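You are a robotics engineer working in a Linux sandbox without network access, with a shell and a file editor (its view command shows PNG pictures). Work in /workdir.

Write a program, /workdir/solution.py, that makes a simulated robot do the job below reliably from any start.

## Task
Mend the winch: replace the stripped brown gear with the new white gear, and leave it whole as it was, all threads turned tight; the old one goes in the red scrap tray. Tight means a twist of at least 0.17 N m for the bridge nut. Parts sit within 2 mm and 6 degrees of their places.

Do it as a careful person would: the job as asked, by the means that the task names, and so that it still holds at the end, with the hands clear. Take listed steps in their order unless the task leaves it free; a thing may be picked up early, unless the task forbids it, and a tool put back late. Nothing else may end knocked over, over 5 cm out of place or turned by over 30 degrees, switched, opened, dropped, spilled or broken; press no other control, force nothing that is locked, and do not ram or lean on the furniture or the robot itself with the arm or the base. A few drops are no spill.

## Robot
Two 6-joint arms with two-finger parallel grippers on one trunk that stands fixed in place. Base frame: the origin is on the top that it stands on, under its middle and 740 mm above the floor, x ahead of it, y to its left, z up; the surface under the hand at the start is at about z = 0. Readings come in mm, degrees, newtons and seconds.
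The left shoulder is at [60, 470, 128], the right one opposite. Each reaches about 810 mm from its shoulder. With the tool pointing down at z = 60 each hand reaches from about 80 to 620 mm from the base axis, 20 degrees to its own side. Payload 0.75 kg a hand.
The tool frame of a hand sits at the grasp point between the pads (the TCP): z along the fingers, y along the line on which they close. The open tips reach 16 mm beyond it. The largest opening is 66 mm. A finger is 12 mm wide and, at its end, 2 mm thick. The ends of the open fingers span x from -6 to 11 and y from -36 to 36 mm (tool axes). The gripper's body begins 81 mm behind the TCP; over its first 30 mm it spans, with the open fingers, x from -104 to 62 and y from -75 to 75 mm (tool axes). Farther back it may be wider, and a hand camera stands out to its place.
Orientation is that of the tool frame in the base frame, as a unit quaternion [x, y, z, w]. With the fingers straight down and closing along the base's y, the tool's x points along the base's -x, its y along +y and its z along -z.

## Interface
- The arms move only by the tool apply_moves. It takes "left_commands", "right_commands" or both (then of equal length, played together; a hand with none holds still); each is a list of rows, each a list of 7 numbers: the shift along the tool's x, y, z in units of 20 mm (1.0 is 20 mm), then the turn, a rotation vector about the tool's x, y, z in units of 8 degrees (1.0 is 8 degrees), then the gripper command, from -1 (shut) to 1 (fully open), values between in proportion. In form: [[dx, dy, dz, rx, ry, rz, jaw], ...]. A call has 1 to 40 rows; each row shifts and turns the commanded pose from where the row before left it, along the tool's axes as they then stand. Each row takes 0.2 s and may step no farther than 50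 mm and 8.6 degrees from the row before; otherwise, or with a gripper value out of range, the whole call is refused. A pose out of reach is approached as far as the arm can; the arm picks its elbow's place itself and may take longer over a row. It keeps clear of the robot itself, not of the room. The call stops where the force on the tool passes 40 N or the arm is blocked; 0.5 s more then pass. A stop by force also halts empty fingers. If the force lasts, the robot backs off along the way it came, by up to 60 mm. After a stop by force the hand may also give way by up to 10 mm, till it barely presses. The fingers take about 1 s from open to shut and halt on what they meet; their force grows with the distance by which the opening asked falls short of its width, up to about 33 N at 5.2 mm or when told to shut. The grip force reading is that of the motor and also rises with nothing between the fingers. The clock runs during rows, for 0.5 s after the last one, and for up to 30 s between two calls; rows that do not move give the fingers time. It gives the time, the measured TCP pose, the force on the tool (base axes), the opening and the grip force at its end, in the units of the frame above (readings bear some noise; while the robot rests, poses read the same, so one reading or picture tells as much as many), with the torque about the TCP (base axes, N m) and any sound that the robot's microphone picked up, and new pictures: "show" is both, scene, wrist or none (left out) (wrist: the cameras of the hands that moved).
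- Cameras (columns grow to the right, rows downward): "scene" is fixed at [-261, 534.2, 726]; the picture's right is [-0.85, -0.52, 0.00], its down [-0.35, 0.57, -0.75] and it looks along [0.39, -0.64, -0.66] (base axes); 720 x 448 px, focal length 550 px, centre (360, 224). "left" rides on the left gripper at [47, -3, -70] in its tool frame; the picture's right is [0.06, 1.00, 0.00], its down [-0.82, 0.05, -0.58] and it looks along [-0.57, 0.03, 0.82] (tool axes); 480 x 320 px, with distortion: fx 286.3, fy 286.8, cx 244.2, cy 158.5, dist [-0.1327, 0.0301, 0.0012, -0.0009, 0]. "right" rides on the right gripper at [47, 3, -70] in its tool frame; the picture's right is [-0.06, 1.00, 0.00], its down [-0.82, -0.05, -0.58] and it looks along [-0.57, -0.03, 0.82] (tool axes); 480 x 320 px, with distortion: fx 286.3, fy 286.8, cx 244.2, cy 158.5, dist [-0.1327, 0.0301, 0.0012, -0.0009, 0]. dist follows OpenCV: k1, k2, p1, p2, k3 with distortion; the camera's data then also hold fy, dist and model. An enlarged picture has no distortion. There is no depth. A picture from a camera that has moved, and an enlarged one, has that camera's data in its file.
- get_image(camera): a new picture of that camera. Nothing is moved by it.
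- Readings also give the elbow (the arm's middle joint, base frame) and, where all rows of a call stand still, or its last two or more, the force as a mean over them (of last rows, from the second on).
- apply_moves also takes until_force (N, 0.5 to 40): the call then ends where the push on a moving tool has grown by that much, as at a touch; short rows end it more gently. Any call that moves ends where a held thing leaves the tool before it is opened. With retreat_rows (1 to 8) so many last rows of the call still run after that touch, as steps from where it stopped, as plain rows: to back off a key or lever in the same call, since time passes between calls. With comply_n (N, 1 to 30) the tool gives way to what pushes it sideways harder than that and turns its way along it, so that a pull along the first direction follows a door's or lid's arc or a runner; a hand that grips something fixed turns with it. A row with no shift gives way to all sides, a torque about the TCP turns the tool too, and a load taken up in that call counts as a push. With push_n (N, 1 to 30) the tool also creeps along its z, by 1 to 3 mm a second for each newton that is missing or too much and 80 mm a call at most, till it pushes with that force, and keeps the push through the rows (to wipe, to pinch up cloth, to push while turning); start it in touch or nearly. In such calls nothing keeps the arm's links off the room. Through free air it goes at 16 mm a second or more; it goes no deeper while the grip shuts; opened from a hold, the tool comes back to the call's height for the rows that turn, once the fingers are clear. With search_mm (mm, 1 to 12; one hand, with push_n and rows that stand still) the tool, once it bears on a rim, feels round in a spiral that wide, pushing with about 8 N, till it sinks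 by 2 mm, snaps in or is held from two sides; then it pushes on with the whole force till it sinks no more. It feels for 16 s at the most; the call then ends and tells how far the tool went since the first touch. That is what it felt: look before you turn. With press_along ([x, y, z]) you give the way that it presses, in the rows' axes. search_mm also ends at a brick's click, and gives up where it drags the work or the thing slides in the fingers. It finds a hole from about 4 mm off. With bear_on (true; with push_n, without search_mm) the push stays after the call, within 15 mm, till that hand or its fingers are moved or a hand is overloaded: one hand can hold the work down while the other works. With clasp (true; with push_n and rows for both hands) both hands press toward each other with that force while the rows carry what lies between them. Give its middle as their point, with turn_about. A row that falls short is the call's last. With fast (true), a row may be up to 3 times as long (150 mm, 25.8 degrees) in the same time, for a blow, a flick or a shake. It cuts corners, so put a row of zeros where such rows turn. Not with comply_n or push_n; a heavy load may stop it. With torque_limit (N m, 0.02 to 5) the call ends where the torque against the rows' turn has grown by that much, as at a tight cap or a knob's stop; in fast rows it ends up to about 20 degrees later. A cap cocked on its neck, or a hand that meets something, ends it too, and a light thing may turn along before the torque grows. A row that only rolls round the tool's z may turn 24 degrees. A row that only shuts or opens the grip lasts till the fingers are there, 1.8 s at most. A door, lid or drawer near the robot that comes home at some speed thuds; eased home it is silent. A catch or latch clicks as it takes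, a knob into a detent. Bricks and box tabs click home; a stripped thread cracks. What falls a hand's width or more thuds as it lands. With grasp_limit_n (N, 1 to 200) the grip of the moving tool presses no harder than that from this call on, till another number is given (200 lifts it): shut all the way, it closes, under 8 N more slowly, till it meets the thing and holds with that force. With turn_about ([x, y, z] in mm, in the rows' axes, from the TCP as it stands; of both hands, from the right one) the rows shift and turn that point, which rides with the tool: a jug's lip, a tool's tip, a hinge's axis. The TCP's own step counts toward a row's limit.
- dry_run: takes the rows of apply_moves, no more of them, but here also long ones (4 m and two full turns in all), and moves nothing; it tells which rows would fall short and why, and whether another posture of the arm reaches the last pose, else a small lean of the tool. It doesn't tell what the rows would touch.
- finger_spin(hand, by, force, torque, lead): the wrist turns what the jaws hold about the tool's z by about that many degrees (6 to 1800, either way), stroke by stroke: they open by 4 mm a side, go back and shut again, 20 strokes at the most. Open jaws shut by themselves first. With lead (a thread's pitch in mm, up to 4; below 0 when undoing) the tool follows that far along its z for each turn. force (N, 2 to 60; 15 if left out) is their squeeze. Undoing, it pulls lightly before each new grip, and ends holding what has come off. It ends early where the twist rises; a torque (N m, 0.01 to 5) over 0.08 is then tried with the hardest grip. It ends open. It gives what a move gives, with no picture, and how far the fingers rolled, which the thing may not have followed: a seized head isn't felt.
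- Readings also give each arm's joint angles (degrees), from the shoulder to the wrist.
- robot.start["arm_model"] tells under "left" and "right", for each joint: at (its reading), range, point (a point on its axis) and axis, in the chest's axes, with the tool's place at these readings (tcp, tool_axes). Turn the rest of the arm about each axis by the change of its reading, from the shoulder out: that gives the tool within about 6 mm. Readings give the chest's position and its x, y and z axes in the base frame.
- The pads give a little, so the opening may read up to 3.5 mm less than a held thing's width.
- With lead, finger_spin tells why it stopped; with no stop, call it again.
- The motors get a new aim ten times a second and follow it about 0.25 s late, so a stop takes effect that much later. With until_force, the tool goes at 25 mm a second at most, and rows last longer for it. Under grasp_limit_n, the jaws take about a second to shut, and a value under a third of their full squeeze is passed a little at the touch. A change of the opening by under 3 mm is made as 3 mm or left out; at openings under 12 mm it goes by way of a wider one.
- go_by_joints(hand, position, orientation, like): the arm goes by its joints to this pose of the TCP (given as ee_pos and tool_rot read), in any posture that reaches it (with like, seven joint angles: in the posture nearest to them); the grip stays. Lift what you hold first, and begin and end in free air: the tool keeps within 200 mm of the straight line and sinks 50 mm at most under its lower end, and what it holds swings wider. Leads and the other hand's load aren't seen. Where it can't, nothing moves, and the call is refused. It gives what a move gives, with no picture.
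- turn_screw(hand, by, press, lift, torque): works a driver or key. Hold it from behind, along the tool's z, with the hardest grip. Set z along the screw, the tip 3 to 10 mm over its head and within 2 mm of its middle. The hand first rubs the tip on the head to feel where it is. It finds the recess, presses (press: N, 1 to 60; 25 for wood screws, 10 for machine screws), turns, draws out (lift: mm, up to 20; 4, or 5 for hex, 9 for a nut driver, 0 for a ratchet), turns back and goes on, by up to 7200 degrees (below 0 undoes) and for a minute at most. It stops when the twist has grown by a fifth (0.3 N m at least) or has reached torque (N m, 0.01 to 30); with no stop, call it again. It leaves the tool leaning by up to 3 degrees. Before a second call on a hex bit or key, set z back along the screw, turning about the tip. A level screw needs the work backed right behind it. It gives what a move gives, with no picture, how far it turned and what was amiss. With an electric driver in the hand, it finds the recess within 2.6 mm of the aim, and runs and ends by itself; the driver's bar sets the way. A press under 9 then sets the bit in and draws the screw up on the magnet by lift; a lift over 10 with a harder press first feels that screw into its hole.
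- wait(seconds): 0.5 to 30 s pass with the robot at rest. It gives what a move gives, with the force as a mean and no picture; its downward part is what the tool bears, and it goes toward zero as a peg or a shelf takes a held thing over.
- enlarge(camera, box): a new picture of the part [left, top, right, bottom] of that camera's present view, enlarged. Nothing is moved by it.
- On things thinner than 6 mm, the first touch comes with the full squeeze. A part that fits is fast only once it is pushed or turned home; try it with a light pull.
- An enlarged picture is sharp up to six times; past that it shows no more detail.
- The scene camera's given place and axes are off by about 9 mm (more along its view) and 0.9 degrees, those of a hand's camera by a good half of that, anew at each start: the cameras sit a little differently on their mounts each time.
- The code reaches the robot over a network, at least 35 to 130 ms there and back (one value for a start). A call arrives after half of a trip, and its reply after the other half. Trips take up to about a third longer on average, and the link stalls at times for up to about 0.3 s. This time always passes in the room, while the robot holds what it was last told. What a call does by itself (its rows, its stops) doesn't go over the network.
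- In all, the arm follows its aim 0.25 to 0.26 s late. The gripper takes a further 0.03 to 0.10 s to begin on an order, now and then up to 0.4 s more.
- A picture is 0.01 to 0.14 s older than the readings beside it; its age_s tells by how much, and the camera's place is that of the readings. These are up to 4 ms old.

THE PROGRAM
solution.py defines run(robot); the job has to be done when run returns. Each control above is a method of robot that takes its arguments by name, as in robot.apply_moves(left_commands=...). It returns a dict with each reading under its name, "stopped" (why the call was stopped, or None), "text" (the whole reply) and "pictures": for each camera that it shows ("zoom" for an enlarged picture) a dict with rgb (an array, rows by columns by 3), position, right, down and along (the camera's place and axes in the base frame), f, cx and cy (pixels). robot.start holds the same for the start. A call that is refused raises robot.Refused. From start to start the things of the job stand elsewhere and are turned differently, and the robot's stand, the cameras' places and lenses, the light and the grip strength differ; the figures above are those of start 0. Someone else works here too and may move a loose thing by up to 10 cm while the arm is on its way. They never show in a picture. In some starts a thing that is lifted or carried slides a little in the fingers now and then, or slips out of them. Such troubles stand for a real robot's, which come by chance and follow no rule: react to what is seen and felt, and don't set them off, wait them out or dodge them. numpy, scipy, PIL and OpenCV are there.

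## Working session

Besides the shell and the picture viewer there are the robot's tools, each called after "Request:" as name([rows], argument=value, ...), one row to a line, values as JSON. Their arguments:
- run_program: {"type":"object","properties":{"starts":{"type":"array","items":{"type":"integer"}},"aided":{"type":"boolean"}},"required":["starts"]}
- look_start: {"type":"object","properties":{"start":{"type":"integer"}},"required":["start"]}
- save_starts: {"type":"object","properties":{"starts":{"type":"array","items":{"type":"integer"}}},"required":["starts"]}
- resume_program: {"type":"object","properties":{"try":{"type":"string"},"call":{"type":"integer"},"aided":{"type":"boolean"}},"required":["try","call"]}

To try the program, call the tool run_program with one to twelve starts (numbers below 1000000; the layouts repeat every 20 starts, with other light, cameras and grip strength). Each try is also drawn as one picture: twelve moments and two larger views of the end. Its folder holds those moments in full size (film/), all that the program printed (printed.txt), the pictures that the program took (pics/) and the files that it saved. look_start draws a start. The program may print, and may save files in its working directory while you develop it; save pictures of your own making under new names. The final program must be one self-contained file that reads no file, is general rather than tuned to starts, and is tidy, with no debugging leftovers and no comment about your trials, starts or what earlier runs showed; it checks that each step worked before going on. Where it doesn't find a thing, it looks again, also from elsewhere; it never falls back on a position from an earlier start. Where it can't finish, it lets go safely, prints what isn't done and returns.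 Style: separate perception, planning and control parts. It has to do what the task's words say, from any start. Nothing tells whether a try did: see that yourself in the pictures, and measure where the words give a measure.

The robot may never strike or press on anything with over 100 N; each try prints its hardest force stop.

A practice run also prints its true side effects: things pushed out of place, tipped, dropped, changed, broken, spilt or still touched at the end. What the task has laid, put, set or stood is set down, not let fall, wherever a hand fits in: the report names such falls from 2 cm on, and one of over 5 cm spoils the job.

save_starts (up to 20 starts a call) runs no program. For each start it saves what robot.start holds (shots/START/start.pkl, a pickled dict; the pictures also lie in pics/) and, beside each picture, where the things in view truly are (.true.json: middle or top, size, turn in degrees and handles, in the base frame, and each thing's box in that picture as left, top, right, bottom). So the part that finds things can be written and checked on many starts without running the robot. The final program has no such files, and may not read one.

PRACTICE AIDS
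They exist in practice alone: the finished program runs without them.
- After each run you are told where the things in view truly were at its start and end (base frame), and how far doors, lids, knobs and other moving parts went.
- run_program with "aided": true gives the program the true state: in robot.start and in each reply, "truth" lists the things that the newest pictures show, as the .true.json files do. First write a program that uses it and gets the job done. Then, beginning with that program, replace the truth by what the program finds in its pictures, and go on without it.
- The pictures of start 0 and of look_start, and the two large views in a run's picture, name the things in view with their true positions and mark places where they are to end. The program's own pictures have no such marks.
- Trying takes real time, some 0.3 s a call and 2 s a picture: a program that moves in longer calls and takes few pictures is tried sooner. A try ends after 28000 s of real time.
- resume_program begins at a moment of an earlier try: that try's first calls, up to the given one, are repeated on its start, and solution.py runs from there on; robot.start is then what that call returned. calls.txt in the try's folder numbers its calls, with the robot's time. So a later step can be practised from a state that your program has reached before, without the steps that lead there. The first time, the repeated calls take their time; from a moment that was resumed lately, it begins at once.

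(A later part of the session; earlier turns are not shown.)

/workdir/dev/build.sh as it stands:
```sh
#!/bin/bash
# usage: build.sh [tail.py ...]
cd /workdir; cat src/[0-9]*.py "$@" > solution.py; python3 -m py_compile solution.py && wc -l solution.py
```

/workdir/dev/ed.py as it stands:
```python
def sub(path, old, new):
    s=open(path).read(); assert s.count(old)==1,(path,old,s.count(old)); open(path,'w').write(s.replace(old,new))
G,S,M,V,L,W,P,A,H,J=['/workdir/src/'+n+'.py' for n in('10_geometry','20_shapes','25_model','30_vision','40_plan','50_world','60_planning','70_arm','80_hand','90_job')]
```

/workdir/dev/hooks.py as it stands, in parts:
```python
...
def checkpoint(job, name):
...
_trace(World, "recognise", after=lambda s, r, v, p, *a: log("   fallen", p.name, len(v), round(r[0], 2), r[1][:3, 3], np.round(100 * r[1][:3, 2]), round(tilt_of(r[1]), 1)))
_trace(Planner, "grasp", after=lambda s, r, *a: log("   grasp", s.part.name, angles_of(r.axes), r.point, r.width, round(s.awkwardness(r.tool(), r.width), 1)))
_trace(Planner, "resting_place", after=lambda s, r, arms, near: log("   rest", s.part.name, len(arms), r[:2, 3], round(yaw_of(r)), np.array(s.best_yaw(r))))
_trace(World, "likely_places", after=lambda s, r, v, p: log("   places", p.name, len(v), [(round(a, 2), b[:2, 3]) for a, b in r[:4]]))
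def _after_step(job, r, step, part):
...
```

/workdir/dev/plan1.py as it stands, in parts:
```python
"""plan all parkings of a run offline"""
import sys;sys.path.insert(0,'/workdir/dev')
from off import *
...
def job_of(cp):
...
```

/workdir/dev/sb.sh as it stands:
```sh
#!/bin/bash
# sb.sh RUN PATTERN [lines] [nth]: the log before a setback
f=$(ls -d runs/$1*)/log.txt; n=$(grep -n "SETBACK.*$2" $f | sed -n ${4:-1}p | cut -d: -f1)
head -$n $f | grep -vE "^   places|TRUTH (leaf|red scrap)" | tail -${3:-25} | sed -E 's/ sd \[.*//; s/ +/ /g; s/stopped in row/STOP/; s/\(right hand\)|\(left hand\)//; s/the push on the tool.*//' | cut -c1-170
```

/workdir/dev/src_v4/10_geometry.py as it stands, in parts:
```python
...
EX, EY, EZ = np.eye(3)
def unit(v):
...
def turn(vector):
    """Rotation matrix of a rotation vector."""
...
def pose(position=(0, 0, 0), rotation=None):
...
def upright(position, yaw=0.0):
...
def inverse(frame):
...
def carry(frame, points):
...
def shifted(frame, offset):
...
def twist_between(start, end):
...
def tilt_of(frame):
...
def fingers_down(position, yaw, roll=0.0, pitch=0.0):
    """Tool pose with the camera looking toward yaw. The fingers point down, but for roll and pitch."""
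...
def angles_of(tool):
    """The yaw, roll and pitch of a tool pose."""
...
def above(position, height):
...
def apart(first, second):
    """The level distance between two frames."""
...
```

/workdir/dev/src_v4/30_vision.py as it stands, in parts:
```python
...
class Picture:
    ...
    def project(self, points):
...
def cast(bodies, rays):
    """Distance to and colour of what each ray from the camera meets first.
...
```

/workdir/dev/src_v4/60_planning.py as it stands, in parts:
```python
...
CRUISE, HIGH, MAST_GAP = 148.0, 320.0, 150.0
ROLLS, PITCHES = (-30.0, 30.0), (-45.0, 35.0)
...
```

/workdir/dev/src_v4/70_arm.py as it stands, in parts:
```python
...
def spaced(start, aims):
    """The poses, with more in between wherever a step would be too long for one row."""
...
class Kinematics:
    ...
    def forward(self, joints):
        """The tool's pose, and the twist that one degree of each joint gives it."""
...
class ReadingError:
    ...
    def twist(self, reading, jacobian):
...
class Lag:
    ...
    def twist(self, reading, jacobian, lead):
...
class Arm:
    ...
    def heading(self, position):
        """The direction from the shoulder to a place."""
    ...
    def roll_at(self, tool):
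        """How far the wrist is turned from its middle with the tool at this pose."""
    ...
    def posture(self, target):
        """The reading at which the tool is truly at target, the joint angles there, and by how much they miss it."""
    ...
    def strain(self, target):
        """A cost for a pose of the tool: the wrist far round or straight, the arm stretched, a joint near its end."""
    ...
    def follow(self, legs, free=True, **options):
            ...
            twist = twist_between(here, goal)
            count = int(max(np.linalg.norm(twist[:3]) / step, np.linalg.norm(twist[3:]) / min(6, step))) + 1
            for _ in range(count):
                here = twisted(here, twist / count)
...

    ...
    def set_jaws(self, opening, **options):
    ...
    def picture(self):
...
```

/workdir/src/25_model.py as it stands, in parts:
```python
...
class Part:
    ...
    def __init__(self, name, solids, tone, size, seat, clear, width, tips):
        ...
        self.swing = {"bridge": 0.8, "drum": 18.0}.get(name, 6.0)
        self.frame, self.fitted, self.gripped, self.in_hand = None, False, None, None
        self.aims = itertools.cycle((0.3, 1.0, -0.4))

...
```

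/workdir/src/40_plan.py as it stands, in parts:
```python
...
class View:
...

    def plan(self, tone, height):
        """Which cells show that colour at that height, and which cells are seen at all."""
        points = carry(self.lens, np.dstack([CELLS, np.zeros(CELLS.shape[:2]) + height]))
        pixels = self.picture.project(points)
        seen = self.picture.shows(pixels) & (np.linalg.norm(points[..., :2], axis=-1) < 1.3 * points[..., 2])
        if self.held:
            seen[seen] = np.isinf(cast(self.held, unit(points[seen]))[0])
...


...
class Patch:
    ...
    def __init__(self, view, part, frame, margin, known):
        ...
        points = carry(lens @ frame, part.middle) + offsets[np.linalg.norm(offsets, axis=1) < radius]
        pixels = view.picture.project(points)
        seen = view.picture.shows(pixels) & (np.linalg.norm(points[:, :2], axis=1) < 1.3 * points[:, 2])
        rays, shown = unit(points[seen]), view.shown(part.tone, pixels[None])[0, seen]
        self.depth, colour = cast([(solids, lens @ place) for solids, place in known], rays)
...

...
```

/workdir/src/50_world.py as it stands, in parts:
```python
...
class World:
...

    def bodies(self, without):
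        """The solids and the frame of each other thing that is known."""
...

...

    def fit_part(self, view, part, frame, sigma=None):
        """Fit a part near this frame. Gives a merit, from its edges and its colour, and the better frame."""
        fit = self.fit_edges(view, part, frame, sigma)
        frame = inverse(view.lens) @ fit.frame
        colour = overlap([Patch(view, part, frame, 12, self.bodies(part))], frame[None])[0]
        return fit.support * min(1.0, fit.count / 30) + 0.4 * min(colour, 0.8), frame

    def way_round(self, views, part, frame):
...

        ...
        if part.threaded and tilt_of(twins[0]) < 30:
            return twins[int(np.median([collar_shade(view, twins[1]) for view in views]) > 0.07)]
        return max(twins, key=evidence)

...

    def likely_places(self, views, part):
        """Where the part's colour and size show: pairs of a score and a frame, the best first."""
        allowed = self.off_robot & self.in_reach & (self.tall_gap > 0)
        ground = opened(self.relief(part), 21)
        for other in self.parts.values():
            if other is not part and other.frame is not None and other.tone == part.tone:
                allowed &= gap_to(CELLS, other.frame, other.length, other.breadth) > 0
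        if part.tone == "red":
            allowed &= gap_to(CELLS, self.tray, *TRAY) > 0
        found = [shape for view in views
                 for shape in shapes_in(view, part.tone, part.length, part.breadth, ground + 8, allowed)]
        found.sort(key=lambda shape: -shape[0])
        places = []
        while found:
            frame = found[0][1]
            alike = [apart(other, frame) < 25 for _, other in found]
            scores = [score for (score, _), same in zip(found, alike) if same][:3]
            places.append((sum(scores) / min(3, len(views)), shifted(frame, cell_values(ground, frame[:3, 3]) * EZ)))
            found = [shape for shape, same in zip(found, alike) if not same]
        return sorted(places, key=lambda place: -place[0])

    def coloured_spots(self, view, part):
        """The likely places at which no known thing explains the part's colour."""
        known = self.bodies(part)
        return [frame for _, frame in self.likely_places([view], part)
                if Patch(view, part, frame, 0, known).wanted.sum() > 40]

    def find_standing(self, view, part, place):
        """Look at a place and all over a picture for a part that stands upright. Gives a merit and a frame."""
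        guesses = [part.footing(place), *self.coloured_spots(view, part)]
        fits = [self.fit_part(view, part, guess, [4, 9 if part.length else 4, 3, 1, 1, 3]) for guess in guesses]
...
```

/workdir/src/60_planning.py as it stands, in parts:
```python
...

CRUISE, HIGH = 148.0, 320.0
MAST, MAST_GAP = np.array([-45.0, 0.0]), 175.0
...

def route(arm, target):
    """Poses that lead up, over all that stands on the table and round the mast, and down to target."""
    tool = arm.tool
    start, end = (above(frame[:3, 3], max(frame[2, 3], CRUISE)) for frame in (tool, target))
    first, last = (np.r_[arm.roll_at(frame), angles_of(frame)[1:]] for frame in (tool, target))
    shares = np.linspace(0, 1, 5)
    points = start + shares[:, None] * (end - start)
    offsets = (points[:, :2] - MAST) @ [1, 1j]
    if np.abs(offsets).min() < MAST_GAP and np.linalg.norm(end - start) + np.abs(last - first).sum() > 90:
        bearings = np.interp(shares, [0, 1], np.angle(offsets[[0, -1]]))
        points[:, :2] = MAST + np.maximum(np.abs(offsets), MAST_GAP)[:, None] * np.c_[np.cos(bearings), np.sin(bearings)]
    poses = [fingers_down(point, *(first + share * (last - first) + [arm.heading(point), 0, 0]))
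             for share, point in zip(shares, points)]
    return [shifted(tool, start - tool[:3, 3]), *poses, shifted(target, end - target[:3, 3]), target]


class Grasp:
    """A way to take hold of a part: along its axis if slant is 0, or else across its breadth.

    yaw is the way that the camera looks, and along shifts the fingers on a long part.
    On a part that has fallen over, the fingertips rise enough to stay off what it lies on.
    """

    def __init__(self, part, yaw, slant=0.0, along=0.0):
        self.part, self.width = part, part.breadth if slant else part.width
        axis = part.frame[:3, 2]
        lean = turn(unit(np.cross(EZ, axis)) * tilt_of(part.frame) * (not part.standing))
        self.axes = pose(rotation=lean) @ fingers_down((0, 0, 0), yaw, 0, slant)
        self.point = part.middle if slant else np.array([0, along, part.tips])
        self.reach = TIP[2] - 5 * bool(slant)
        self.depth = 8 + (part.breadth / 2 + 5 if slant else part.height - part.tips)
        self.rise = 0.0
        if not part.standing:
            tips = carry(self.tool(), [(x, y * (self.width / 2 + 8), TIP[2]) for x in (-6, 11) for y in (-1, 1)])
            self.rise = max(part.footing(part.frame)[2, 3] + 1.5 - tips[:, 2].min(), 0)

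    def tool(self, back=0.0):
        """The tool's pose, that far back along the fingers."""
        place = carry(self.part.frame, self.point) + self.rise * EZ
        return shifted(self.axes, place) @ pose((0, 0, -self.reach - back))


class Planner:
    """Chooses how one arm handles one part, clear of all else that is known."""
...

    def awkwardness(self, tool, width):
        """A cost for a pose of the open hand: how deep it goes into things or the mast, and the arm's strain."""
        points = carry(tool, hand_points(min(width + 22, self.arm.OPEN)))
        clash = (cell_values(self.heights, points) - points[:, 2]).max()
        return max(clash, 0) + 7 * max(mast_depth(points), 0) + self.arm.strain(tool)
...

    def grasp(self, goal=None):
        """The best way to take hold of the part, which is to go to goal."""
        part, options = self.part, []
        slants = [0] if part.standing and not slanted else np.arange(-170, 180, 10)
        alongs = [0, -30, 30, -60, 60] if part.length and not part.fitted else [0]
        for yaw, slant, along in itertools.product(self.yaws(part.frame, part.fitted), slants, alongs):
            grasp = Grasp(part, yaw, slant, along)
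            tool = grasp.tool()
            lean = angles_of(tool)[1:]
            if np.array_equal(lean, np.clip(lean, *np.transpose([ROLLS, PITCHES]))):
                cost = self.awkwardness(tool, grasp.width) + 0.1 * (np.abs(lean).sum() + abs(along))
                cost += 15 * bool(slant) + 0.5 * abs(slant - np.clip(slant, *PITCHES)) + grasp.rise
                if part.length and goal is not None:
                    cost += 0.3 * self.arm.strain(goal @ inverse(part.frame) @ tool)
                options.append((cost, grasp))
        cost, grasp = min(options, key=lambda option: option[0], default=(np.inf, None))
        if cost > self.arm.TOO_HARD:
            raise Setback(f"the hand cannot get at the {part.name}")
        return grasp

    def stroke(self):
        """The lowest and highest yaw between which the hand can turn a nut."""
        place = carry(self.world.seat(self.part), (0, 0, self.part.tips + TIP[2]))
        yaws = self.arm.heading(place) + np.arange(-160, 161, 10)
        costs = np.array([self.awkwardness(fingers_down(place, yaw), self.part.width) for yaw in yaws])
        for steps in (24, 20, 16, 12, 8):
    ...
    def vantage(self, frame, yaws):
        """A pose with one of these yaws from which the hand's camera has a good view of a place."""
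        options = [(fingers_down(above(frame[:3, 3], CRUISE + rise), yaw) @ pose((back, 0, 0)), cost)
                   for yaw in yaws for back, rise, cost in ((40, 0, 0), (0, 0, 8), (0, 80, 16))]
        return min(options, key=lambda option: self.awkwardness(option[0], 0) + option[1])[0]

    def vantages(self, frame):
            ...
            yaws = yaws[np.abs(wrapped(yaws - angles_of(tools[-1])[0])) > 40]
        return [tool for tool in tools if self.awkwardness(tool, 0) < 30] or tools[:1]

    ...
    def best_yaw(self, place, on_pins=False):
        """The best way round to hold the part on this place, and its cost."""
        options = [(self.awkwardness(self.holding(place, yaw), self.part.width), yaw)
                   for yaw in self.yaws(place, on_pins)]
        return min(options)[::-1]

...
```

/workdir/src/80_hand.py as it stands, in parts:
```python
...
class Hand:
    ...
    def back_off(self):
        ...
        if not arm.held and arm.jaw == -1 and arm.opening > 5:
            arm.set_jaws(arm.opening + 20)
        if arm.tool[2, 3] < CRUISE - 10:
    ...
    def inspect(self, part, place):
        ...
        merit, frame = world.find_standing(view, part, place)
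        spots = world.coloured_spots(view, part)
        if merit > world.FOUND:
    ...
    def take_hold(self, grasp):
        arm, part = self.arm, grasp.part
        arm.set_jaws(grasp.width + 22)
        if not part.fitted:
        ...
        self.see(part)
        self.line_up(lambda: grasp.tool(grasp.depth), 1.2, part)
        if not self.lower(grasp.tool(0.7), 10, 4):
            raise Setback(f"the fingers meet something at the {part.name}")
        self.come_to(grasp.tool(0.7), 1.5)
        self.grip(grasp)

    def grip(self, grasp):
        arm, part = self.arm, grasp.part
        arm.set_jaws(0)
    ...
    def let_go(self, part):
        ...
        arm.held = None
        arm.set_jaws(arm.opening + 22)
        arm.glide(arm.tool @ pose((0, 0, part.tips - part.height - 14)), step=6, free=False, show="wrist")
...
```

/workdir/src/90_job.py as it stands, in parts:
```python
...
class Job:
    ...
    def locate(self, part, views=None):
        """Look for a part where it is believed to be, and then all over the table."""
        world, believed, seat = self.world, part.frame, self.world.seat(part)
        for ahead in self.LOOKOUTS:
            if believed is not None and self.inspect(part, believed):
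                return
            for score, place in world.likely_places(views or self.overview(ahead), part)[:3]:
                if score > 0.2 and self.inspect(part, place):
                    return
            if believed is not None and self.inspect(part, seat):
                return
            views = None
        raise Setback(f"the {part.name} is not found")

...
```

```bash
cd /workdir; python3 - <<'E'
import sys;sys.path.insert(0,'/workdir/dev')
from ed import *
s=open(P).read();a=s.index('class Grasp:');b=s.index('class Planner:')
s=s[:a]+'''class Grasp:
    """A way to take hold of a part, with the fingers at a slant to its axis and the camera looking toward yaw.

    along shifts the fingers on a long part. A part that has fallen over is taken across its breadth if there is
    a slant. Slanting fingers rise enough to keep their tips off what is under them.
    """

    def __init__(self, part, yaw, slant=0.0, along=0.0):
        across = bool(slant) and not part.standing
        self.part, self.width = part, part.breadth if across else part.width
        lean = turn(unit(np.cross(EZ, part.frame[:3, 2])) * tilt_of(part.frame) * (not part.standing))
        self.axes = pose(rotation=lean) @ fingers_down((0, 0, 0), yaw, 0, slant)
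        self.point = part.middle if across else np.array([0, along, part.tips])
        self.reach, self.rise = TIP[2] - 5 * bool(slant), 0.0
        self.depth = 8 + (part.breadth / 2 + 5 if across else part.height - part.tips + 10 * bool(slant))
        if slant or not part.standing:
            tips = carry(self.tool(), [(x, y * (self.width / 2 + 8), TIP[2]) for x in (-6, 11) for y in (-1, 1)])
            floor = part.footing(part.frame)[2, 3] + max(1.5, (part.tips - 3) * part.standing)
            self.rise = max(floor - tips[:, 2].min(), 0)

    def tool(self, back=0.0):
        """The tool's pose, that far back along the fingers."""
        place = carry(self.part.frame, self.point) + self.rise * EZ
        return shifted(self.axes, place) @ pose((0, 0, -self.reach - back))


'''+s[b:];open(P,'w').write(s)
sub(P,'''        slants = [0] if part.standing and not slanted else np.arange(-170, 180, 10)
''','''        slants = [0] if part.fitted or part.length else [0, -34, 34] if part.standing else np.arange(-170, 180, 10)
''')
sub(P,'''        options = [(fingers_down(above(frame[:3, 3], CRUISE + rise), yaw) @ pose((back, 0, 0)), cost)
                   for yaw in yaws for back, rise, cost in ((40, 0, 0), (0, 0, 8), (0, 80, 16))]
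''','''        ways = ((0, 40, CRUISE, 0), (0, 0, CRUISE, 8), (0, 0, CRUISE + 80, 16), (34, 0, 180, 20), (-20, 20, 170, 20))
        options = [(fingers_down(above(frame[:3, 3], 0), yaw, 0, pitch) @ pose((back, 0, -away)), cost)
                   for yaw in yaws for pitch, back, away, cost in ways]
''')
sub(P,'''        points[:, :2] = MAST + np.maximum(np.abs(offsets), MAST_GAP)[:, None] * np.c_[np.cos(bearings), np.sin(bearings)]
''','''        offsets = np.maximum(np.abs(offsets), MAST_GAP) * np.exp(1j * bearings)
        points[:, :2] = MAST + np.c_[offsets.real, offsets.imag]
''')
sub(W,'''        frame = inverse(view.lens) @ fit.frame
        colour =''','''        frame = inverse(view.lens) @ fit.frame
        if any(apart(other.frame, frame) < 18 for other in self.namesakes(part)):
            return 0.0, frame
        colour =''')
sub(W,'''    def bodies(self, without):''','''    def namesakes(self, part):
        """The other parts that are known and look the same."""
        return [other for other in self.parts.values()
                if other is not part and other.frame is not None and other.tone == part.tone]

    def bodies(self, without):''')
s=open(W).read();a=s.index('    def likely_places(');b=s.index('    def find_standing(')
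s=s[:a]+'''    def likely_places(self, views, part):
        """Where the part's colour and size show and no known thing explains that, the likeliest place first."""
        allowed = self.off_robot & self.in_reach & (self.tall_gap > 0)
        ground, known = opened(self.relief(part), 21), self.bodies(part)
        for other in self.namesakes(part):
            allowed &= gap_to(CELLS, other.frame, other.length, other.breadth) > 0
        if part.tone == "red":
            allowed &= gap_to(CELLS, self.tray, *TRAY) > 0
        found, places = [], []
        for view in views:
            for score, frame in shapes_in(view, part.tone, part.length, part.breadth, ground + 8, allowed):
                frame = shifted(frame, cell_values(ground, frame[:3, 3]) * EZ)
                if Patch(view, part, frame, 0, known).wanted.sum() > 40:
                    found.append((score, frame))
        found.sort(key=lambda shape: -shape[0])
        while found:
            frame = found[0][1]
            alike = [apart(other, frame) < 25 for _, other in found]
            scores = [score for (score, _), same in zip(found, alike) if same][:3]
            chances = sum(view.shows(frame[:3, 3], known) for view in views)
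            places.append((sum(scores) / (0.5 + np.clip(chances, len(scores), 3)), frame))
            found = [shape for shape, same in zip(found, alike) if not same]
        return [frame for _, frame in sorted(places, key=lambda place: -place[0])]

'''+s[b:]
s=s.replace('self.coloured_spots(view, part)','self.likely_places([view], part)');open(W,'w').write(s)
sub(H,'world.coloured_spots(view, part)','world.likely_places([view], part)[:3]')
sub(L,'''    def plan(self, tone, height):''','''    def sees(self, points):
        """The pixels of points in the camera's frame, and which of them the picture shows."""
        pixels = self.picture.project(points)
        return pixels, self.picture.shows(pixels) & (np.linalg.norm(points[..., :2], axis=-1) < 1.3 * points[..., 2])

    def shows(self, place, known):
        """Whether a place is in the picture, and not behind a known thing."""
        point = carry(self.lens, [place + 8 * EZ])
        depth = cast([(solids, self.lens @ frame) for solids, frame in known], unit(point))[0]
        return self.sees(point)[1][0] and depth[0] > np.linalg.norm(point)

    def plan(self, tone, height):''')
sub(L,'''        pixels = self.picture.project(points)
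        seen = self.picture.shows(pixels) & (np.linalg.norm(points[..., :2], axis=-1) < 1.3 * points[..., 2])
        if self.held:''','''        pixels, seen = self.sees(points)
        if self.held:''')
sub(L,'''        pixels = view.picture.project(points)
        seen = view.picture.shows(pixels) & (np.linalg.norm(points[:, :2], axis=1) < 1.3 * points[:, 2])
''','''        pixels, seen = view.sees(points)
''')
sub(J,'''        world, believed, seat = self.world, part.frame, self.world.seat(part)
        for ahead in self.LOOKOUTS:
            if believed is not None and self.inspect(part, believed):
                return
            for score, place in world.likely_places(views or self.overview(ahead), part)[:3]:
                if score > 0.2 and self.inspect(part, place):
                    return
            if believed is not None and self.inspect(part, seat):
                return
            views = None
''','''        world, believed, tried = self.world, part.frame, []
        if believed is not None and self.inspect(part, believed):
            return
        for ahead in self.LOOKOUTS:
            places = world.likely_places(views or self.overview(ahead), part)
            places = [place for place in places if sum(apart(place, other) < 25 for other in tried) < 1][:4]
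            if any(self.inspect(part, place) for place in places + [world.seat(part)] * (believed is not None)):
                return
            views, tried = None, tried + places
''')
sub(J,'sum(apart(place, other) < 25 for other in tried) < 1]','all(apart(place, other) > 25 for other in tried)]')
sub('/workdir/dev/hooks.py','[(round(a, 2), b[:2, 3]) for a, b in r[:4]]','*[b[:2, 3] for b in r[:5]]')
E
cat > dev/feas.py <<'E'
import sys;sys.path.insert(0,'/workdir/dev')
from plan1 import *
job=job_of(checkpoint('033_start145','survey'));w=job.world;arm=job.arms[1]
p=w.parts[sys.argv[1]];p.fitted=False
for x in range(220,-121,-40):
    row=[]
    for y in range(-500,-19,40):
        p.frame=upright((x,y,0))
        if not cell_values(w.off_robot,p.frame[:3,3]):row.append('   .   ');continue
        pl=Planner(w,arm,p) if not row or 'pl' not in dir() else pl
        try:
            g=pl.grasp();v=pl.vantage(p.frame,angles_of(g.axes)[:1])
            row.append(f"{pl.awkwardness(g.tool(),g.width):3.0f}{'s' if g.reach<16 else ' '}{max(pl.awkwardness(v,0),pl.awkwardness(g.tool(g.depth+28),g.width)):3.0f}")
        except Setback:row.append('  XXX  ')
    print(f'{x:4d}','|'.join(row))
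E
grep -n "__main__" dev/plan1.py; python3 dev/feas.py "far nut"
```

```text
49:if __name__=='__main__':
 220   0s  0|  0s  0|  6   0|  0   0|  0   0|  0   0|  0   0|  0   0|  0   0|  0   0|  0   0|  0   0|  0   0
 180  23s  0| 14s  0|  0s  3|  0s  0|  0   0|  0   0|  0   0|  0   0|  0   0|  0   0|  0   0|  0   0|  0   0
 140    .   |   .   |   .   | 10s  0|  0s  0|  0   0|  0   0|  0   0|  0   0|  0   0|  0   0|  0   0|  0   0
 100    .   |   .   |   .   |   .   |  0s  0|  0   0|  0   0|  0   0|  0   0|  0   0|  0   0|  0   0|  0   0
  60    .   |   .   |   .   |   .   |  0s  1|  0   1|  0   0|  0   0|  0   0|  0   0|  0   0|  1s  2|  2s  3
  20    .   |   .   |   .   |   .   |  0s  0|  0   0|  0   0|  0   0|  0   0|  1   1|  1   1|  6s  5|   .   
 -20    .   |   .   |   .   | 34s  1|  0s  0|  0   0|  0   0|  0   0|  0   0|  1   1|  2s  3|  3s  3|   .   
 -60   XXX  |  XXX  |  XXX  |  1s  2| 13   1|  0   0|  0   0|  0   0|  0   0|  0   0| 24   4|  2s  2| 32s  2
-100   XXX  |  XXX  |  XXX  |  1s  2| 15   1|  0   0|  0   0|  0   0|  0   0|  0   0|  0   0|  1s  3|  1s103
```

```bash
cd /workdir; cat >> dev/hooks.py <<'E'
import builtins
def print(*a, **k):
    if not str(a[0]).startswith("Setback:"): builtins.print(*a, **k)
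E
sed -i 's/_PLAN = .*/_PLAN = [("drum", 0), ("far nut", 5)]/' dev/t_tort.py; dev/build.sh dev/hooks.py dev/t_tort.py
```

```text
2104 solution.py
```

Request:
run_program(starts=[144,145,146,147], aided=true)

```text
start 144: the program ran to its end; ended at 1041 s after 333 calls; force stops 0; side effects: none; picture: runs/035_start144/film.png
truly, at the start (base frame, mm): white gear middle [348.0, -349.0, 20.0], turned 82.0 degrees; green gear middle [285.0, -100.0, 56.0], turned -90.0 degrees; red gear middle [285.0, -140.0, 72.0], turned -90.0 degrees; bearing bridge middle [285.0, -100.0, 76.0], turned -90.0 degrees; winch drum middle [285.0, -140.0, 92.0], turned -90.0 degrees; bridge nut middle [285.0, -14.0, 87.0], turned -90.0 degrees; bridge nut middle [285.0, -186.0, 87.0], turned -90.0 degrees; stripped brown gear middle [285.0, -60.0, 51.0], turned -90.0 degrees; scrap tray top [299.0, 144.0, 4.0], turned -87.0 degrees; leaflet middle [584.0, -159.0, 133.0], turned -83.0 degrees; red scrap tray middle [299.0, 144.0, 14.0], turned -87.0 degrees
truly, at the end (base frame, mm): white gear middle [348.0, -349.0, 20.0], turned 82.0 degrees; green gear middle [285.0, -100.0, 56.0], turned -90.0 degrees; red gear middle [285.0, -140.0, 72.0], turned -90.0 degrees; bearing bridge middle [285.0, -100.0, 76.0], turned -90.0 degrees; winch drum middle [168.0, -244.0, 11.0], turned -116.0 degrees; bridge nut middle [285.0, -14.0, 87.0], turned -90.0 degrees; bridge nut middle [216.0, -276.0, 8.0], turned -60.0 degrees; stripped brown gear middle [285.0, -60.0, 51.0], turned -90.0 degrees; scrap tray top [299.0, 144.0, 4.0], turned -87.0 degrees; leaflet middle [584.0, -159.0, 133.0], turned -83.0 degrees; red scrap tray middle [299.0, 144.0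, 14.0], turned -87.0 degrees
FAILED the step with the far nut does not work

start 145: the program ran to its end; ended at 645 s after 238 calls; force stops 0; side effects: none; picture: runs/035_start145/film.png
truly, at the start (base frame, mm): white gear middle [441.0, -161.0, 20.0], turned -76.0 degrees; green gear middle [335.0, -50.0, 56.0], turned -90.0 degrees; red gear middle [335.0, -90.0, 72.0], turned -90.0 degrees; bearing bridge middle [335.0, -50.0, 76.0], turned -90.0 degrees; winch drum middle [335.0, -90.0, 92.0], turned -90.0 degrees; bridge nut middle [335.0, 36.0, 87.0], turned -90.0 degrees; bridge nut middle [335.0, -136.0, 87.0], turned -90.0 degrees; stripped brown gear middle [335.0, -10.0, 51.0], turned -90.0 degrees; scrap tray top [396.0, 258.0, 4.0], turned -88.0 degrees; red scrap tray middle [396.0, 258.0, 14.0], turned -88.0 degrees; leaflet middle [625.0, -42.0, 133.0], turned -94.0 degrees
truly, at the end (base frame, mm): white gear middle [441.0, -161.0, 20.0], turned -76.0 degrees; green gear middle [335.0, -50.0, 56.0], turned -90.0 degrees; red gear middle [335.0, -90.0, 72.0], turned -90.0 degrees; bearing bridge middle [335.0, -50.0, 76.0], turned -90.0 degrees; winch drum middle [230.0, -217.0, 11.0], turned -123.0 degrees; bridge nut middle [335.0, 36.0, 87.0], turned -90.0 degrees; bridge nut middle [156.0, -408.0, 12.0], turned -56.0 degrees; stripped brown gear middle [335.0, -10.0, 51.0], turned -90.0 degrees; scrap tray top [396.0, 258.0, 4.0], turned -88.0 degrees
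FAILED the step with the far nut does not work

start 146: the program ran to its end; ended at 1557 s after 494 calls; force stops 0; side effects: none; picture: runs/035_start146/film.png
truly, at the start (base frame, mm): white gear middle [1.0, -214.0, 20.0], turned 123.0 degrees; green gear middle [135.0, -100.0, 56.0], turned -90.0 degrees; red gear middle [135.0, -140.0, 72.0], turned -90.0 degrees; bearing bridge middle [135.0, -100.0, 76.0], turned -90.0 degrees; winch drum middle [135.0, -140.0, 92.0], turned -90.0 degrees; bridge nut middle [135.0, -14.0, 87.0], turned -90.0 degrees; bridge nut middle [135.0, -186.0, 87.0], turned -90.0 degrees; stripped brown gear middle [135.0, -60.0, 51.0], turned -90.0 degrees; scrap tray top [157.0, 195.0, 4.0], turned -122.0 degrees; red scrap tray middle [157.0, 195.0, 14.0], turned -122.0 degrees
truly, at the end (base frame, mm): white gear middle [1.0, -214.0, 20.0], turned 123.0 degrees; green gear middle [135.0, -100.0, 56.0], turned -90.0 degrees; red gear middle [135.0, -140.0, 72.0], turned -90.0 degrees; bearing bridge middle [135.0, -100.0, 76.0], turned -90.0 degrees; winch drum middle [214.0, -298.0, 11.0], turned -116.0 degrees; bridge nut middle [135.0, -14.0, 87.0], turned -90.0 degrees; bridge nut middle [296.0, -497.0, 8.0], turned -75.0 degrees; stripped brown gear middle [135.0, -60.0, 51.0], turned -90.0 degrees; scrap tray top [157.0, 195.0, 4.0], turned -122.0 degrees; red scrap tray middle [157.0, 195.0, 14.0], turned -122.0 degrees

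start 147: the program ran to its end; ended at 1262 s after 396 calls; force stops 0; side effects: none; picture: runs/035_start147/film.png
truly, at the start (base frame, mm): white gear middle [395.0, -193.0, 20.0], turned -81.0 degrees; green gear middle [285.0, -50.0, 56.0], turned -90.0 degrees; red gear middle [285.0, -90.0, 72.0], turned -90.0 degrees; bearing bridge middle [285.0, -50.0, 76.0], turned -90.0 degrees; winch drum middle [285.0, -90.0, 92.0], turned -90.0 degrees; bridge nut middle [285.0, 36.0, 87.0], turned -90.0 degrees; bridge nut middle [285.0, -136.0, 87.0], turned -90.0 degrees; stripped brown gear middle [285.0, -10.0, 51.0], turned -90.0 degrees; scrap tray top [365.0, 261.0, 4.0], turned -90.0 degrees; leaflet middle [579.0, 38.0, 133.0], turned -95.0 degrees; red scrap tray middle [365.0, 261.0, 14.0], turned -90.0 degrees
truly, at the end (base frame, mm): white gear middle [397.0, -193.0, 20.0], turned -79.0 degrees; green gear middle [285.0, -50.0, 56.0], turned -90.0 degrees; red gear middle [285.0, -90.0, 72.0], turned -90.0 degrees; bearing bridge middle [285.0, -50.0, 76.0], turned -90.0 degrees; winch drum middle [189.0, -231.0, 11.0], turned -120.0 degrees; bridge nut middle [285.0, 36.0, 87.0], turned -90.0 degrees; bridge nut middle [348.0, -167.0, 12.0], turned 131.0 degrees; stripped brown gear middle [285.0, -10.0, 51.0], turned -90.0 degrees; scrap tray top [365.0, 261.0, 4.0], turned -90.0 degrees; leaflet middle [579.0, 38.0, 133.0], turned -95.0 degrees; red scrap tray middle [365.0, 261.0, 14.0], turned -90.0 degrees
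FAILED the step with the far nut does not work
```

```bash
cd /workdir; cat > dev/tr.sh <<'E'
#!/bin/bash
# tr.sh RUN [lines] [pattern of the part]: digest of a torture run, from the last drop on
for r in runs/$1*; do echo "# $(basename $r) results $(grep -c RESULT $r/log.txt) drops $(grep -c ^DROP $r/log.txt)"; n=$(grep -n ^DROP $r/log.txt | tail -${4:-1} | head -1 | cut -d: -f1); tail -n +$n $r/log.txt | awk -v pat="${3:-nut}" '/TRUTH/{if($0~pat && $0!~/8[78].0\]/)t=$0;next} /^DROP|fallen|   grasp|SETBACK|RESULT|^Traceback/{if(t!="" && t!=u && $0~/fallen|SETBACK/){print t;u=t};print}' | grep -v "slipped out" | sed -E 's/ +/ /g; s/the //g; s/\.[0-9]?([], ])/\1/g; s/\[ /[/g; s/(far|near|bridge) nut//' | uniq -c | sed -E 's/^ +1 //' | cut -c1-90 | head -${2:-24}; done
E
sed -i 's/s\/\\.\[0-9\]?(\[\], \])\/\\1\/g/s\/([0-9])\\.[0-9]?([], ])\/\\1\\2\/g/' dev/tr.sh; dev/tr.sh 035 16
```

```text
# 035_start144 results 3 drops 4
DROP off  [250 -318 0 ] 0
 TRUTH 1 [216, -276, 8] -60 180
 fallen  3 1.19 [224 -272 -8] [-1 -0 100] 0.4
 grasp  [50 0 0 ] [0 0 5] 25 3.0
SETBACK  is not seen where it should be
 fallen  3 1 [224 -272 -8] [-1 -0 100] 0.3
 grasp  [50 0 0 ] [0 0 5] 25 3.0
SETBACK  is not seen where it should be
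 fallen  3 1 [224 -272 -9 ] [-1 0 100] 0.3
 grasp  [50 0 0 ] [0 0 5] 25 3.6
SETBACK  is not seen where it should be
 fallen  3 1.18 [224 -272 -7] [-1 0 100] 0.3
 grasp  [50 0 0 ] [0 0 5] 25 2.3
SETBACK  is not seen where it should be
 fallen  3 1.21 [224 -272 -7] [-0 -0 100] 0.3
 grasp  [50 0 0 ] [0 0 5] 25 2.3
# 035_start145 results 2 drops 3
DROP off  [275 -283 0 ] [3 35 ]
 TRUTH 1 [155, -406, 13] -58 90
 TRUTH 1 [156, -408, 12] -56 90
 fallen  3 0.68 [353 -140 18] [-18 -98 -8] 94.6
 fallen  3 0.64 [430 610 0] [-0 0 100] 0.1
 fallen  3 0.67 [347 622 -3] [2 -0 100] 1.0
 fallen  3 0.64 [384 609 -3] [4 11 99] 7.0
 fallen  3 0.63 [380 611 0] [-0 -1 100] 0.4
 fallen  3 0.65 [305 622 -2] [2 -2 100] 1.7
 fallen  3 0.58 [357 609 17] [0 0 -100] 179.8
     10 SETBACK left arm does not get there
SETBACK step with  does not work
# 035_start146 results 5 drops 5
DROP off  [289 -495 0 ] [5 35 ]
 TRUTH 1 [268, -491, 8] 177 180
 fallen  3 1.22 [270 -487 13] [1 -0 -100] 179.7
 grasp  [-7 0 29] [-0 -0 9] 25 0.1
 grasp  [-5 0 0 ] [0 0 5] 25 0.2
 TRUTH 1 [288, -496, 13] -133 90
SETBACK  is not seen where it should be
 fallen  3 1 [284 -487 11] [74 -67 0] 89.7
 grasp  [-42 7 29] [-0 -0 9] 25 0.4
 grasp  [-4 0 0 ] [0 0 5] 25 0.2
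 grasp  [-5 0 0 ] [0 0 5] 25 0.2
RESULT  [([296, -497, 8], 0)]
# 035_start147 results 2 drops 3
DROP off  [263 -279 0 ] [-8 -45 ]
 TRUTH 1 [348, -167, 12] 131 90
 fallen  3 1.09 [362 -161 10] [-78 -63 -3] 92.0
 grasp  [39 23 -22] [-0 -0 9] 25 11.0
SETBACK fingers meet something at 
 fallen  3 1 [347 -173 10] [78 62 2] 88.9
 grasp  [38 7 -1] [-0 -0 9] 25 20.0
SETBACK fingers meet something at 
 fallen  3 1 [348 -173 11] [74 67 2] 89.1
 grasp  [42 3 9] [-0 -0 9] 25 24.4
SETBACK fingers meet something at 
 fallen  3 1.11 [348 -173 11] [74 67 2] 88.6
 grasp  [42 3 8] [-0 -0 9] 25 22.8
SETBACK fingers meet something at 
 fallen  3 1.16 [347 -174 12] [76 65 -4] 92.5
 grasp  [40 5 2] [-0 -0 9] 25 20.2
```

```bash
cd /workdir; f=runs/035_start144/log.txt; n=$(grep -n ^DROP $f | tail -1 | cut -d: -f1); tail -n +$n $f | grep -E "fit#.*fit_part|^==" | awk '{print $1 $2}' | uniq | head -22 | sed 's/fit_part//' | paste -sd' '; dev/sb.sh 035_start145 "does not get there" 5 | cut -c1-150; grep "out of reach" runs/035_start145/log.txt | sed -E 's/lag.*out of reach[^(]*//; s/ +/ /g' | head -2 | cut -c1-220;  grep "places far nut 6" runs/035_start145/log.txt | sed -E 's/ +/ /g' | tail -3; dev/sb.sh 035_start147 "fingers meet" 5 2 | cut -c1-150
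```

```text
==back_off ==locate ==inspect fit#136 fit#137 fit#138 fit#139 fit#137 fit#138 fit#139 fit#137 fit#138 fit#139 fit#137 fit#138 fit#139 fit#137 fit#138 fit#139 fit#137 ==take_off ==take_hold
 [593] l tool [ 30.6 -0.3 146. ] tilt [ 9.6 32.3] yaw -15.8 lag [ 2.6 -0.5 -8.2 0.9 -0.8 0.2] F [ 0.5 -7.1 -0.2] M [ 0.04 -0.08 0. ] w 65.9 0.1 
 fit#94 sight_winch n=0 sup=0.00 [0. 0. 0. 0. 0. 0.]
 [598] l tool [ 11.8 158.7 146.2] tilt [33.9 -1.3] yaw -91.7 lag [172.1 103.4 -10. 6.2 -1.4 103.5] F [ 0.6 -11.2 -0.2] M [-0.14 0.07 0.38] w 65.9 0.0 
 [603] l tool [ 22.7 1.3 148.2] tilt [10.7 31.7] yaw -17.6 lag [-4.4 1.8 -3.5 0.7 0.2 -1. ] F [ 1.9 -13.9 0.5] M [ 0.11 -0.05 -0.03] w 65.9 0.1 
SETBACK the left arm does not get there
 [598] l tool [ 11.8 158.7 146.2] tilt [33.9 -1.3] yaw -91.7 (row 21: the arm would meet the robot's body; short by 10.0 mm and 5.0 degrees)
 [618] l tool [ 81.1 -110.6 152.6] tilt [-5.5 7.8] yaw -147.6 (row 8: the arm is stretched; short by 27.0 mm and 5.0 degrees)
 places far nut 6 [410. 607.] [374. 607.] [-100. 199.] [-94. 112.] [353. 58.]
 merit far nut 1.09 [ 347.3 -173.6 12.6] 89.7 131
 [1031] r tool [ 356.5 -171.8 44.2] tilt [6.5 3.6] yaw 38.7 lag [ 7.2 -2.8 25.2 0.6 -0.8 -0.9] F [ 0.9 -0.2 2.3] M [0.19 0.05 0.01] w 47.1 0.2 STOP 5 
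 [1032] r tool [ 356.4 -171.8 44.2] tilt [6.6 3.4] yaw 38.7 lag [ 2. -2.5 20. 0.2 -0.3 0.3] F [-1.2 -1.1 0.7] M [ 0.16 0. -0.02] w 47.1 0.0 STOP 4 : t
 [1034] r tool [ 356.3 -171.9 44.2] tilt [6.6 3.4] yaw 38.2 lag [ 1.9 -2.6 20. 0.2 -0.2 -0.6] F [-2.7 -1.9 -0.5] M [ 0.07 -0.13 -0.12] w 47.1 0.0 STOP
SETBACK the fingers meet something at the far nut
```

```bash
cd /workdir; G=0.5 H=50 Z=2 O=1 python3 dev/crop.py 035_start144:137 035_start144:138 035_start144:139 035_start144:140 035_start144:141 035_start144:142 035_start144:143; cp pics/m.png pics/m1.png; python3 - <<'E'
import cv2,numpy as np
a=cv2.imread('/workdir/pics/m1.png');b=cv2.imread('/workdir/runs/035_start145/film.png')[600:];c=cv2.imread('/workdir/runs/035_start147/film.png')[600:]
cv2.imwrite('/workdir/pics/m.png',np.vstack([cv2.resize(a,(1280,a.shape[0]*1280//a.shape[1])),b,c]))
E
grep "TRUTH white" runs/035_start147/log.txt | tail -4; dev/sb.sh 035_start144 "not seen" 7 3 | cut -c1-120
```

```text
      TRUTH white gear [395.0, -193.0, 20.0] -81.0 0
      TRUTH white gear [397.0, -193.0, 20.0] -79.0 0
== take_hold 
 [923] r tool [ 229.9 -312. 148.8] tilt [ 0.1 -0.1] yaw 94.9 lag [-0.3 -1.1 -1.8 -0.3 0.2 -0.4] F [-1.4 -1. -1.4] M [-0.
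 [926] r tool [ 200.3 -301.1 148.7] tilt [-0. -0.2] yaw 50.3 lag [ 2.1 1.6 -0.8 -0.3 -0.2 0.1] F [2.5 1.9 0.2] M [ 0.14 
 fit#150 sight_winch n=409 sup=0.82 [ 0.7 -0.6 -0.4 0.3 -0. 0.2]
 fit#150 fit_part n=89 sup=0.96 [ 0.8 -0.2 -0.4 -0.1 0. 0. ]
 merit far nut 1.28 [ 225.1 -271.8 -9.5] 0.4 62
SETBACK the far nut is not seen where it should be
```

View /workdir/pics/m.png

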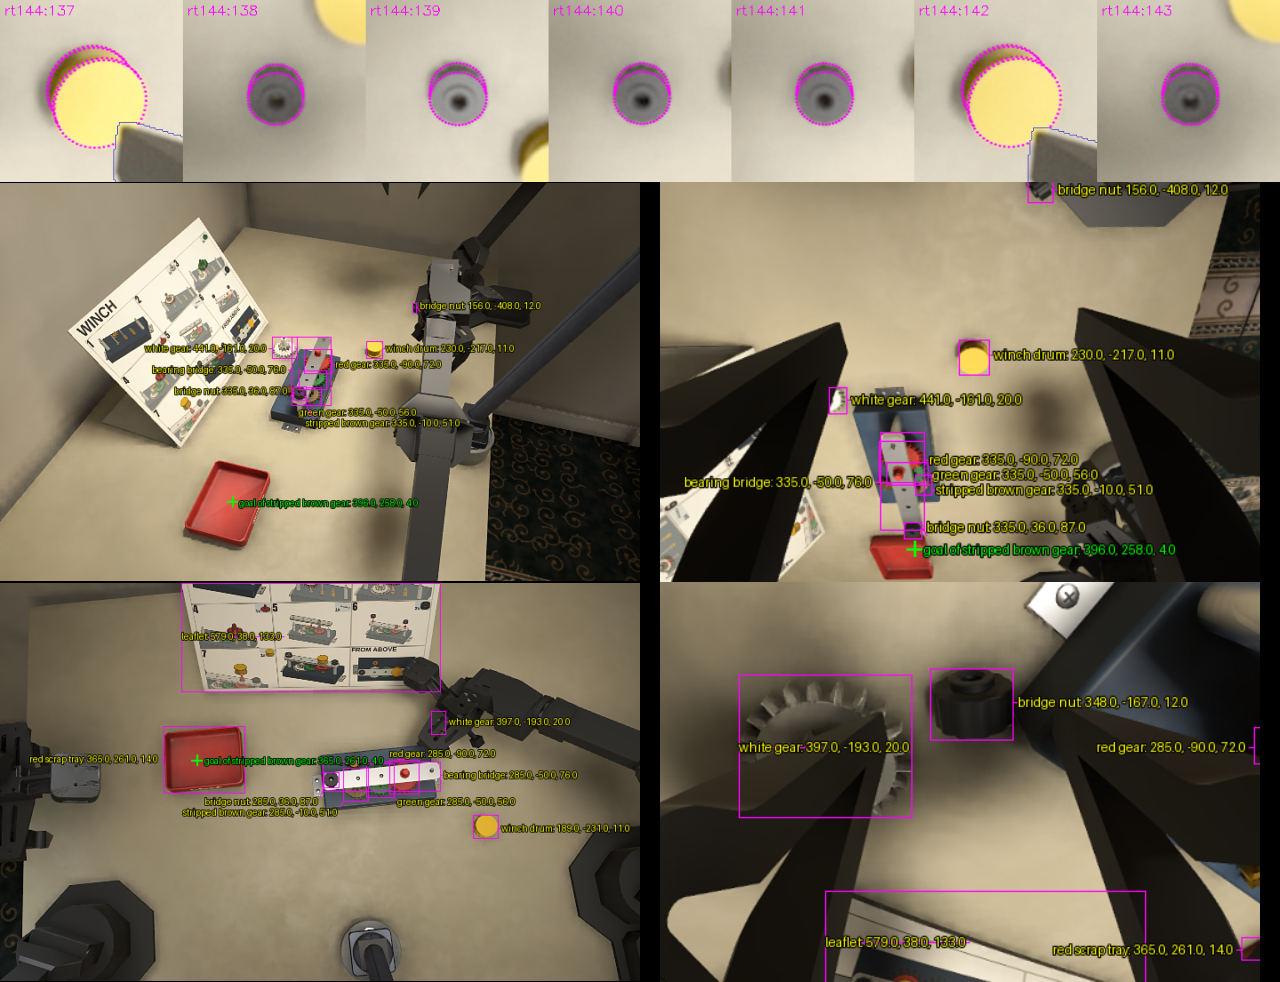

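```bash
cd /workdir; python3 - <<'E'
import sys;sys.path.insert(0,'/workdir/dev')
from ed import *
sub(W,'''            return twins[int(np.median([collar_shade(view, twins[1]) for view in views]) > 0.07)]
''','''            least = 0.02 if tilt_of(part.frame) > 150 else 0.05
            return twins[int(max(collar_shade(view, twins[1]) for view in views) > least)]
''')
s=open(P).read();a=s.index('def route(');b=s.index('class Grasp:')
s=s[:a]+'''def route(arm, target):
    """Poses that lead up, over all that stands on the table, upright round the mast, and down to target."""
    def over(frame, point):
        return shifted(frame, point - frame[:3, 3])

    tool, shares = arm.tool, np.linspace(0, 1, 5)[:, None]
    start, end = (above(frame[:3, 3], max(frame[2, 3], CRUISE)) for frame in (tool, target))
    first, last = (np.r_[arm.roll_at(frame), angles_of(frame)[1:]] for frame in (tool, target))
    points, angles = start + shares * (end - start), first + shares * (last - first)
    offsets = (points[:, :2] - MAST) @ [1, 1j]
    if np.linalg.norm(end - start) + np.abs(last - first).sum() > 90:
        angles[np.abs(offsets) < MAST_GAP + 60, 1:] = 0
        if np.abs(offsets).min() < MAST_GAP:
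            offsets = np.maximum(np.abs(offsets), MAST_GAP) * np.exp(1j * np.linspace(*np.angle(offsets[[0, -1]]), 5))
            points[:, :2] = MAST + np.c_[offsets.real, offsets.imag]
    poses = [fingers_down(point, arm.heading(point) + roll, *lean) for point, (roll, *lean) in zip(points, angles)]
    return [over(tool, start), over(tool, points[0]), *poses, over(target, points[-1]), over(target, end), target]


'''+s[b:];open(P,'w').write(s)
sub(A,'''            count = int(max(np.linalg.norm(twist[:3]) / step, np.linalg.norm(twist[3:]) / min(6, step))) + 1
            for _ in range(count):''','''            count = int(max(np.linalg.norm(twist[:3]) / step, np.linalg.norm(twist[3:]) / min(6, step)) + 0.98)
            for _ in range(count):''')
sub(P,'''        self.reach, self.rise = TIP[2] - 5 * bool(slant), 0.0
''','''        self.reach, self.rise, self.opening = TIP[2] - 5 * bool(slant), 0.0, self.width + play
''')
sub(P,'''slant=0.0, along=0.0):
        across''','''slant=0.0, along=0.0, play=22.0):
        across''')
sub(P,'''(x, y * (self.width / 2 + 8), TIP[2])''','''(x, y * self.opening / 2, TIP[2])''')
sub(P,'''    along shifts the fingers on a long part. A part that has fallen over is taken across its breadth if there is
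    a slant. Slanting fingers rise enough to keep their tips off what is under them.
''','''    along shifts the fingers on a long part, and play is how much wider they open than it is.
    Slanting fingers take a part that has fallen over across its breadth, and rise to keep their tips free.
''')
sub(P,'''    def awkwardness(self, tool, width):
        """A cost for a pose of the open hand: how deep it goes into things or the mast, and the arm's strain."""
        points = carry(tool, hand_points(min(width + 22, self.arm.OPEN)))
''','''    def awkwardness(self, tool, opening=None):
        """A cost for a pose of the open hand: how deep it goes into things or the mast, and the arm's strain."""
        points = carry(tool, hand_points(min(opening or self.part.width + PLAY, self.arm.OPEN)))
''')
sub(P,'play=22.0','play=PLAY')
sub(P,'CRUISE, HIGH = 148.0, 320.0','CRUISE, HIGH, PLAY = 148.0, 320.0, 22.0')
s=open(P).read();a=s.index('    def grasp(self');b=s.index('    def stroke(')
s=s[:a]+'''    def grasp(self, goal=None):
        """The best way to take hold of the part, which is to go to goal. Ways that have failed are shunned."""
        part, options = self.part, []
        slants = [0] if part.fitted or part.length else [0, -34, 34] if part.standing else np.arange(-170, 180, 10)
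        alongs = [0, -30, 30, -60, 60] if part.length and not part.fitted else [0]
        plays = [PLAY] if part.fitted else [PLAY, PLAY / 2]
        for way in itertools.product(self.yaws(part.frame, part.fitted), slants, alongs, plays):
            grasp, (_, slant, along, play) = Grasp(part, *way), way
            tool = grasp.tool()
            lean = angles_of(tool)[1:]
            if np.array_equal(lean, np.clip(lean, *np.transpose([ROLLS, PITCHES]))):
                cost = self.awkwardness(tool, grasp.opening) + 0.1 * (np.abs(lean).sum() + abs(along))
                cost += 15 * bool(slant) + 0.5 * abs(slant - np.clip(slant, *PITCHES)) + grasp.rise + 4 * (play < PLAY)
                if part.length and goal is not None:
                    cost += 0.3 * self.arm.strain(goal @ inverse(part.frame) @ tool)
                misses = sum(np.linalg.norm(twist_between(tool, other)) < 28 for other in part.missed)
                options.append((cost + 15 * misses, cost, grasp))
        options = [option for option in options if option[1] < self.arm.TOO_HARD]
        if not options:
            raise Setback(f"the hand cannot get at the {part.name}")
        return min(options, key=lambda option: option[0])[2]

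'''+s[b:]
s=s.replace('self.awkwardness(fingers_down(place, yaw), self.part.width)','self.awkwardness(fingers_down(place, yaw))').replace('self.awkwardness(option[0], 0)','self.awkwardness(option[0])').replace('self.awkwardness(tool, 0)','self.awkwardness(tool)')
s=s.replace('''        options = [(self.awkwardness(self.holding(place, yaw), self.part.width), yaw)
                   for yaw in self.yaws(place, on_pins)]
''','''        options = [(self.awkwardness(self.holding(place, yaw)), yaw) for yaw in self.yaws(place, on_pins)]
''')
open(P,'w').write(s)
sub(M,'''self.frame, self.fitted, self.gripped, self.in_hand = None, False, None, None''','''self.frame, self.fitted, self.gripped, self.in_hand, self.missed = None, False, None, None, []''')
sub(H,'arm.set_jaws(grasp.width + 22)','arm.set_jaws(grasp.opening)')
sub(H,'''        self.line_up(lambda: grasp.tool(grasp.depth), 1.2, part)
''','''        part.missed.append(grasp.tool())
        self.line_up(lambda: grasp.tool(grasp.depth), 1.2, part)
''')
sub(H,'''        self.grip(grasp)

    def grip''','''        self.grip(grasp)
        part.missed.clear()

    def grip''')
sub(H,'arm.set_jaws(arm.opening + 22)','arm.set_jaws(arm.opening + PLAY)')
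sub(H,'arm.set_jaws(arm.opening + 20)','arm.set_jaws(arm.opening + PLAY)')
sub('/workdir/dev/hooks.py','r.point, r.width, round(s.awkwardness(r.tool(), r.width), 1)','r.point, r.opening, round(s.awkwardness(r.tool(), r.opening), 1)')
E
sed -i 's/g.width/g.opening/g' dev/feas.py; cat > dev/rt1.py <<'E'
import sys;sys.path.insert(0,'/workdir/dev')
from plan1 import *
# random routes between vantages: worst mast depth and strain on the way
job=job_of(checkpoint('033_start145','survey'));w=job.world;arm=job.arms[1];p=w.parts['far nut'];p.fitted=False;pl=Planner(w,arm,p)
rng=np.random.default_rng(0);T=[]
while len(T)<60:
    f=upright((rng.uniform(-110,300),rng.uniform(-500,100),0))
    if cell_values(w.off_robot,f[:3,3]) and arms_for([arm],f):T+=[t for t in pl.vantages(f) if pl.awkwardness(t)<60]
T.append(lookout(arm));bad=0
for k in range(150):
    a,b=(T[i] for i in rng.integers(len(T),size=2));arm.reading,arm.joints,_=arm.posture(a);arm.jacobian=arm.kinematics.forward(arm.joints)[1]
    R=spaced(arm.tool,route(arm,b));d=max(mast_depth(carry(t,hand_points(66))) for t in R);s=max(arm.posture(t)[2] for t in R)
    if d>8 or s>2:bad+=1;print(a[:3,3].round(),angles_of(a).round(),b[:3,3].round(),angles_of(b).round(),round(d),round(s))
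print(bad)
E
python3 dev/rt1.py | tail -14
```

```text
0
```

```bash
cd /workdir; cat dev/st.py; dev/build.sh dev/hooks.py
```

```text
"""summary of a batch of runs"""
import sys,glob,re,numpy as np
for r in sorted(glob.glob(f'/workdir/runs/{sys.argv[1]}*')):
    L=open(r+'/log.txt').read().split('\n');step='';ev=[];T={};t=0;held=None
    for l in L:
        m=re.match(r'== (take_off|scrap|put_on|screw_on) (.*)',l)
        if m:step=m.group(1)[:4]+' '+m.group(2).strip()
        m=re.match(r'  \[(\d+)\]',l)
        if m:t=int(m.group(1))
        if l.startswith('SETBACK'):ev.append(f'[{t}] {step}: {l[8:]}')
        if l.startswith('Traceback'):ev.append('CRASH')
        m=re.match(r'\s+TRUTH (.*) \[(.*)\] (\S+) (\S+)',l)
        if m:T[m.group(1)]=np.array(eval(m.group(2))+(float(m.group(4)) if m.group(4)!='None' else 0,))
    print(r.split('/')[-1],t,open(r+'/printed.txt').read().strip().split('\n')[-1][:60]);
    for e in ev[:int(sys.argv[2]) if len(sys.argv)>2 else 6]:print('    ',e)
2075 solution.py
```

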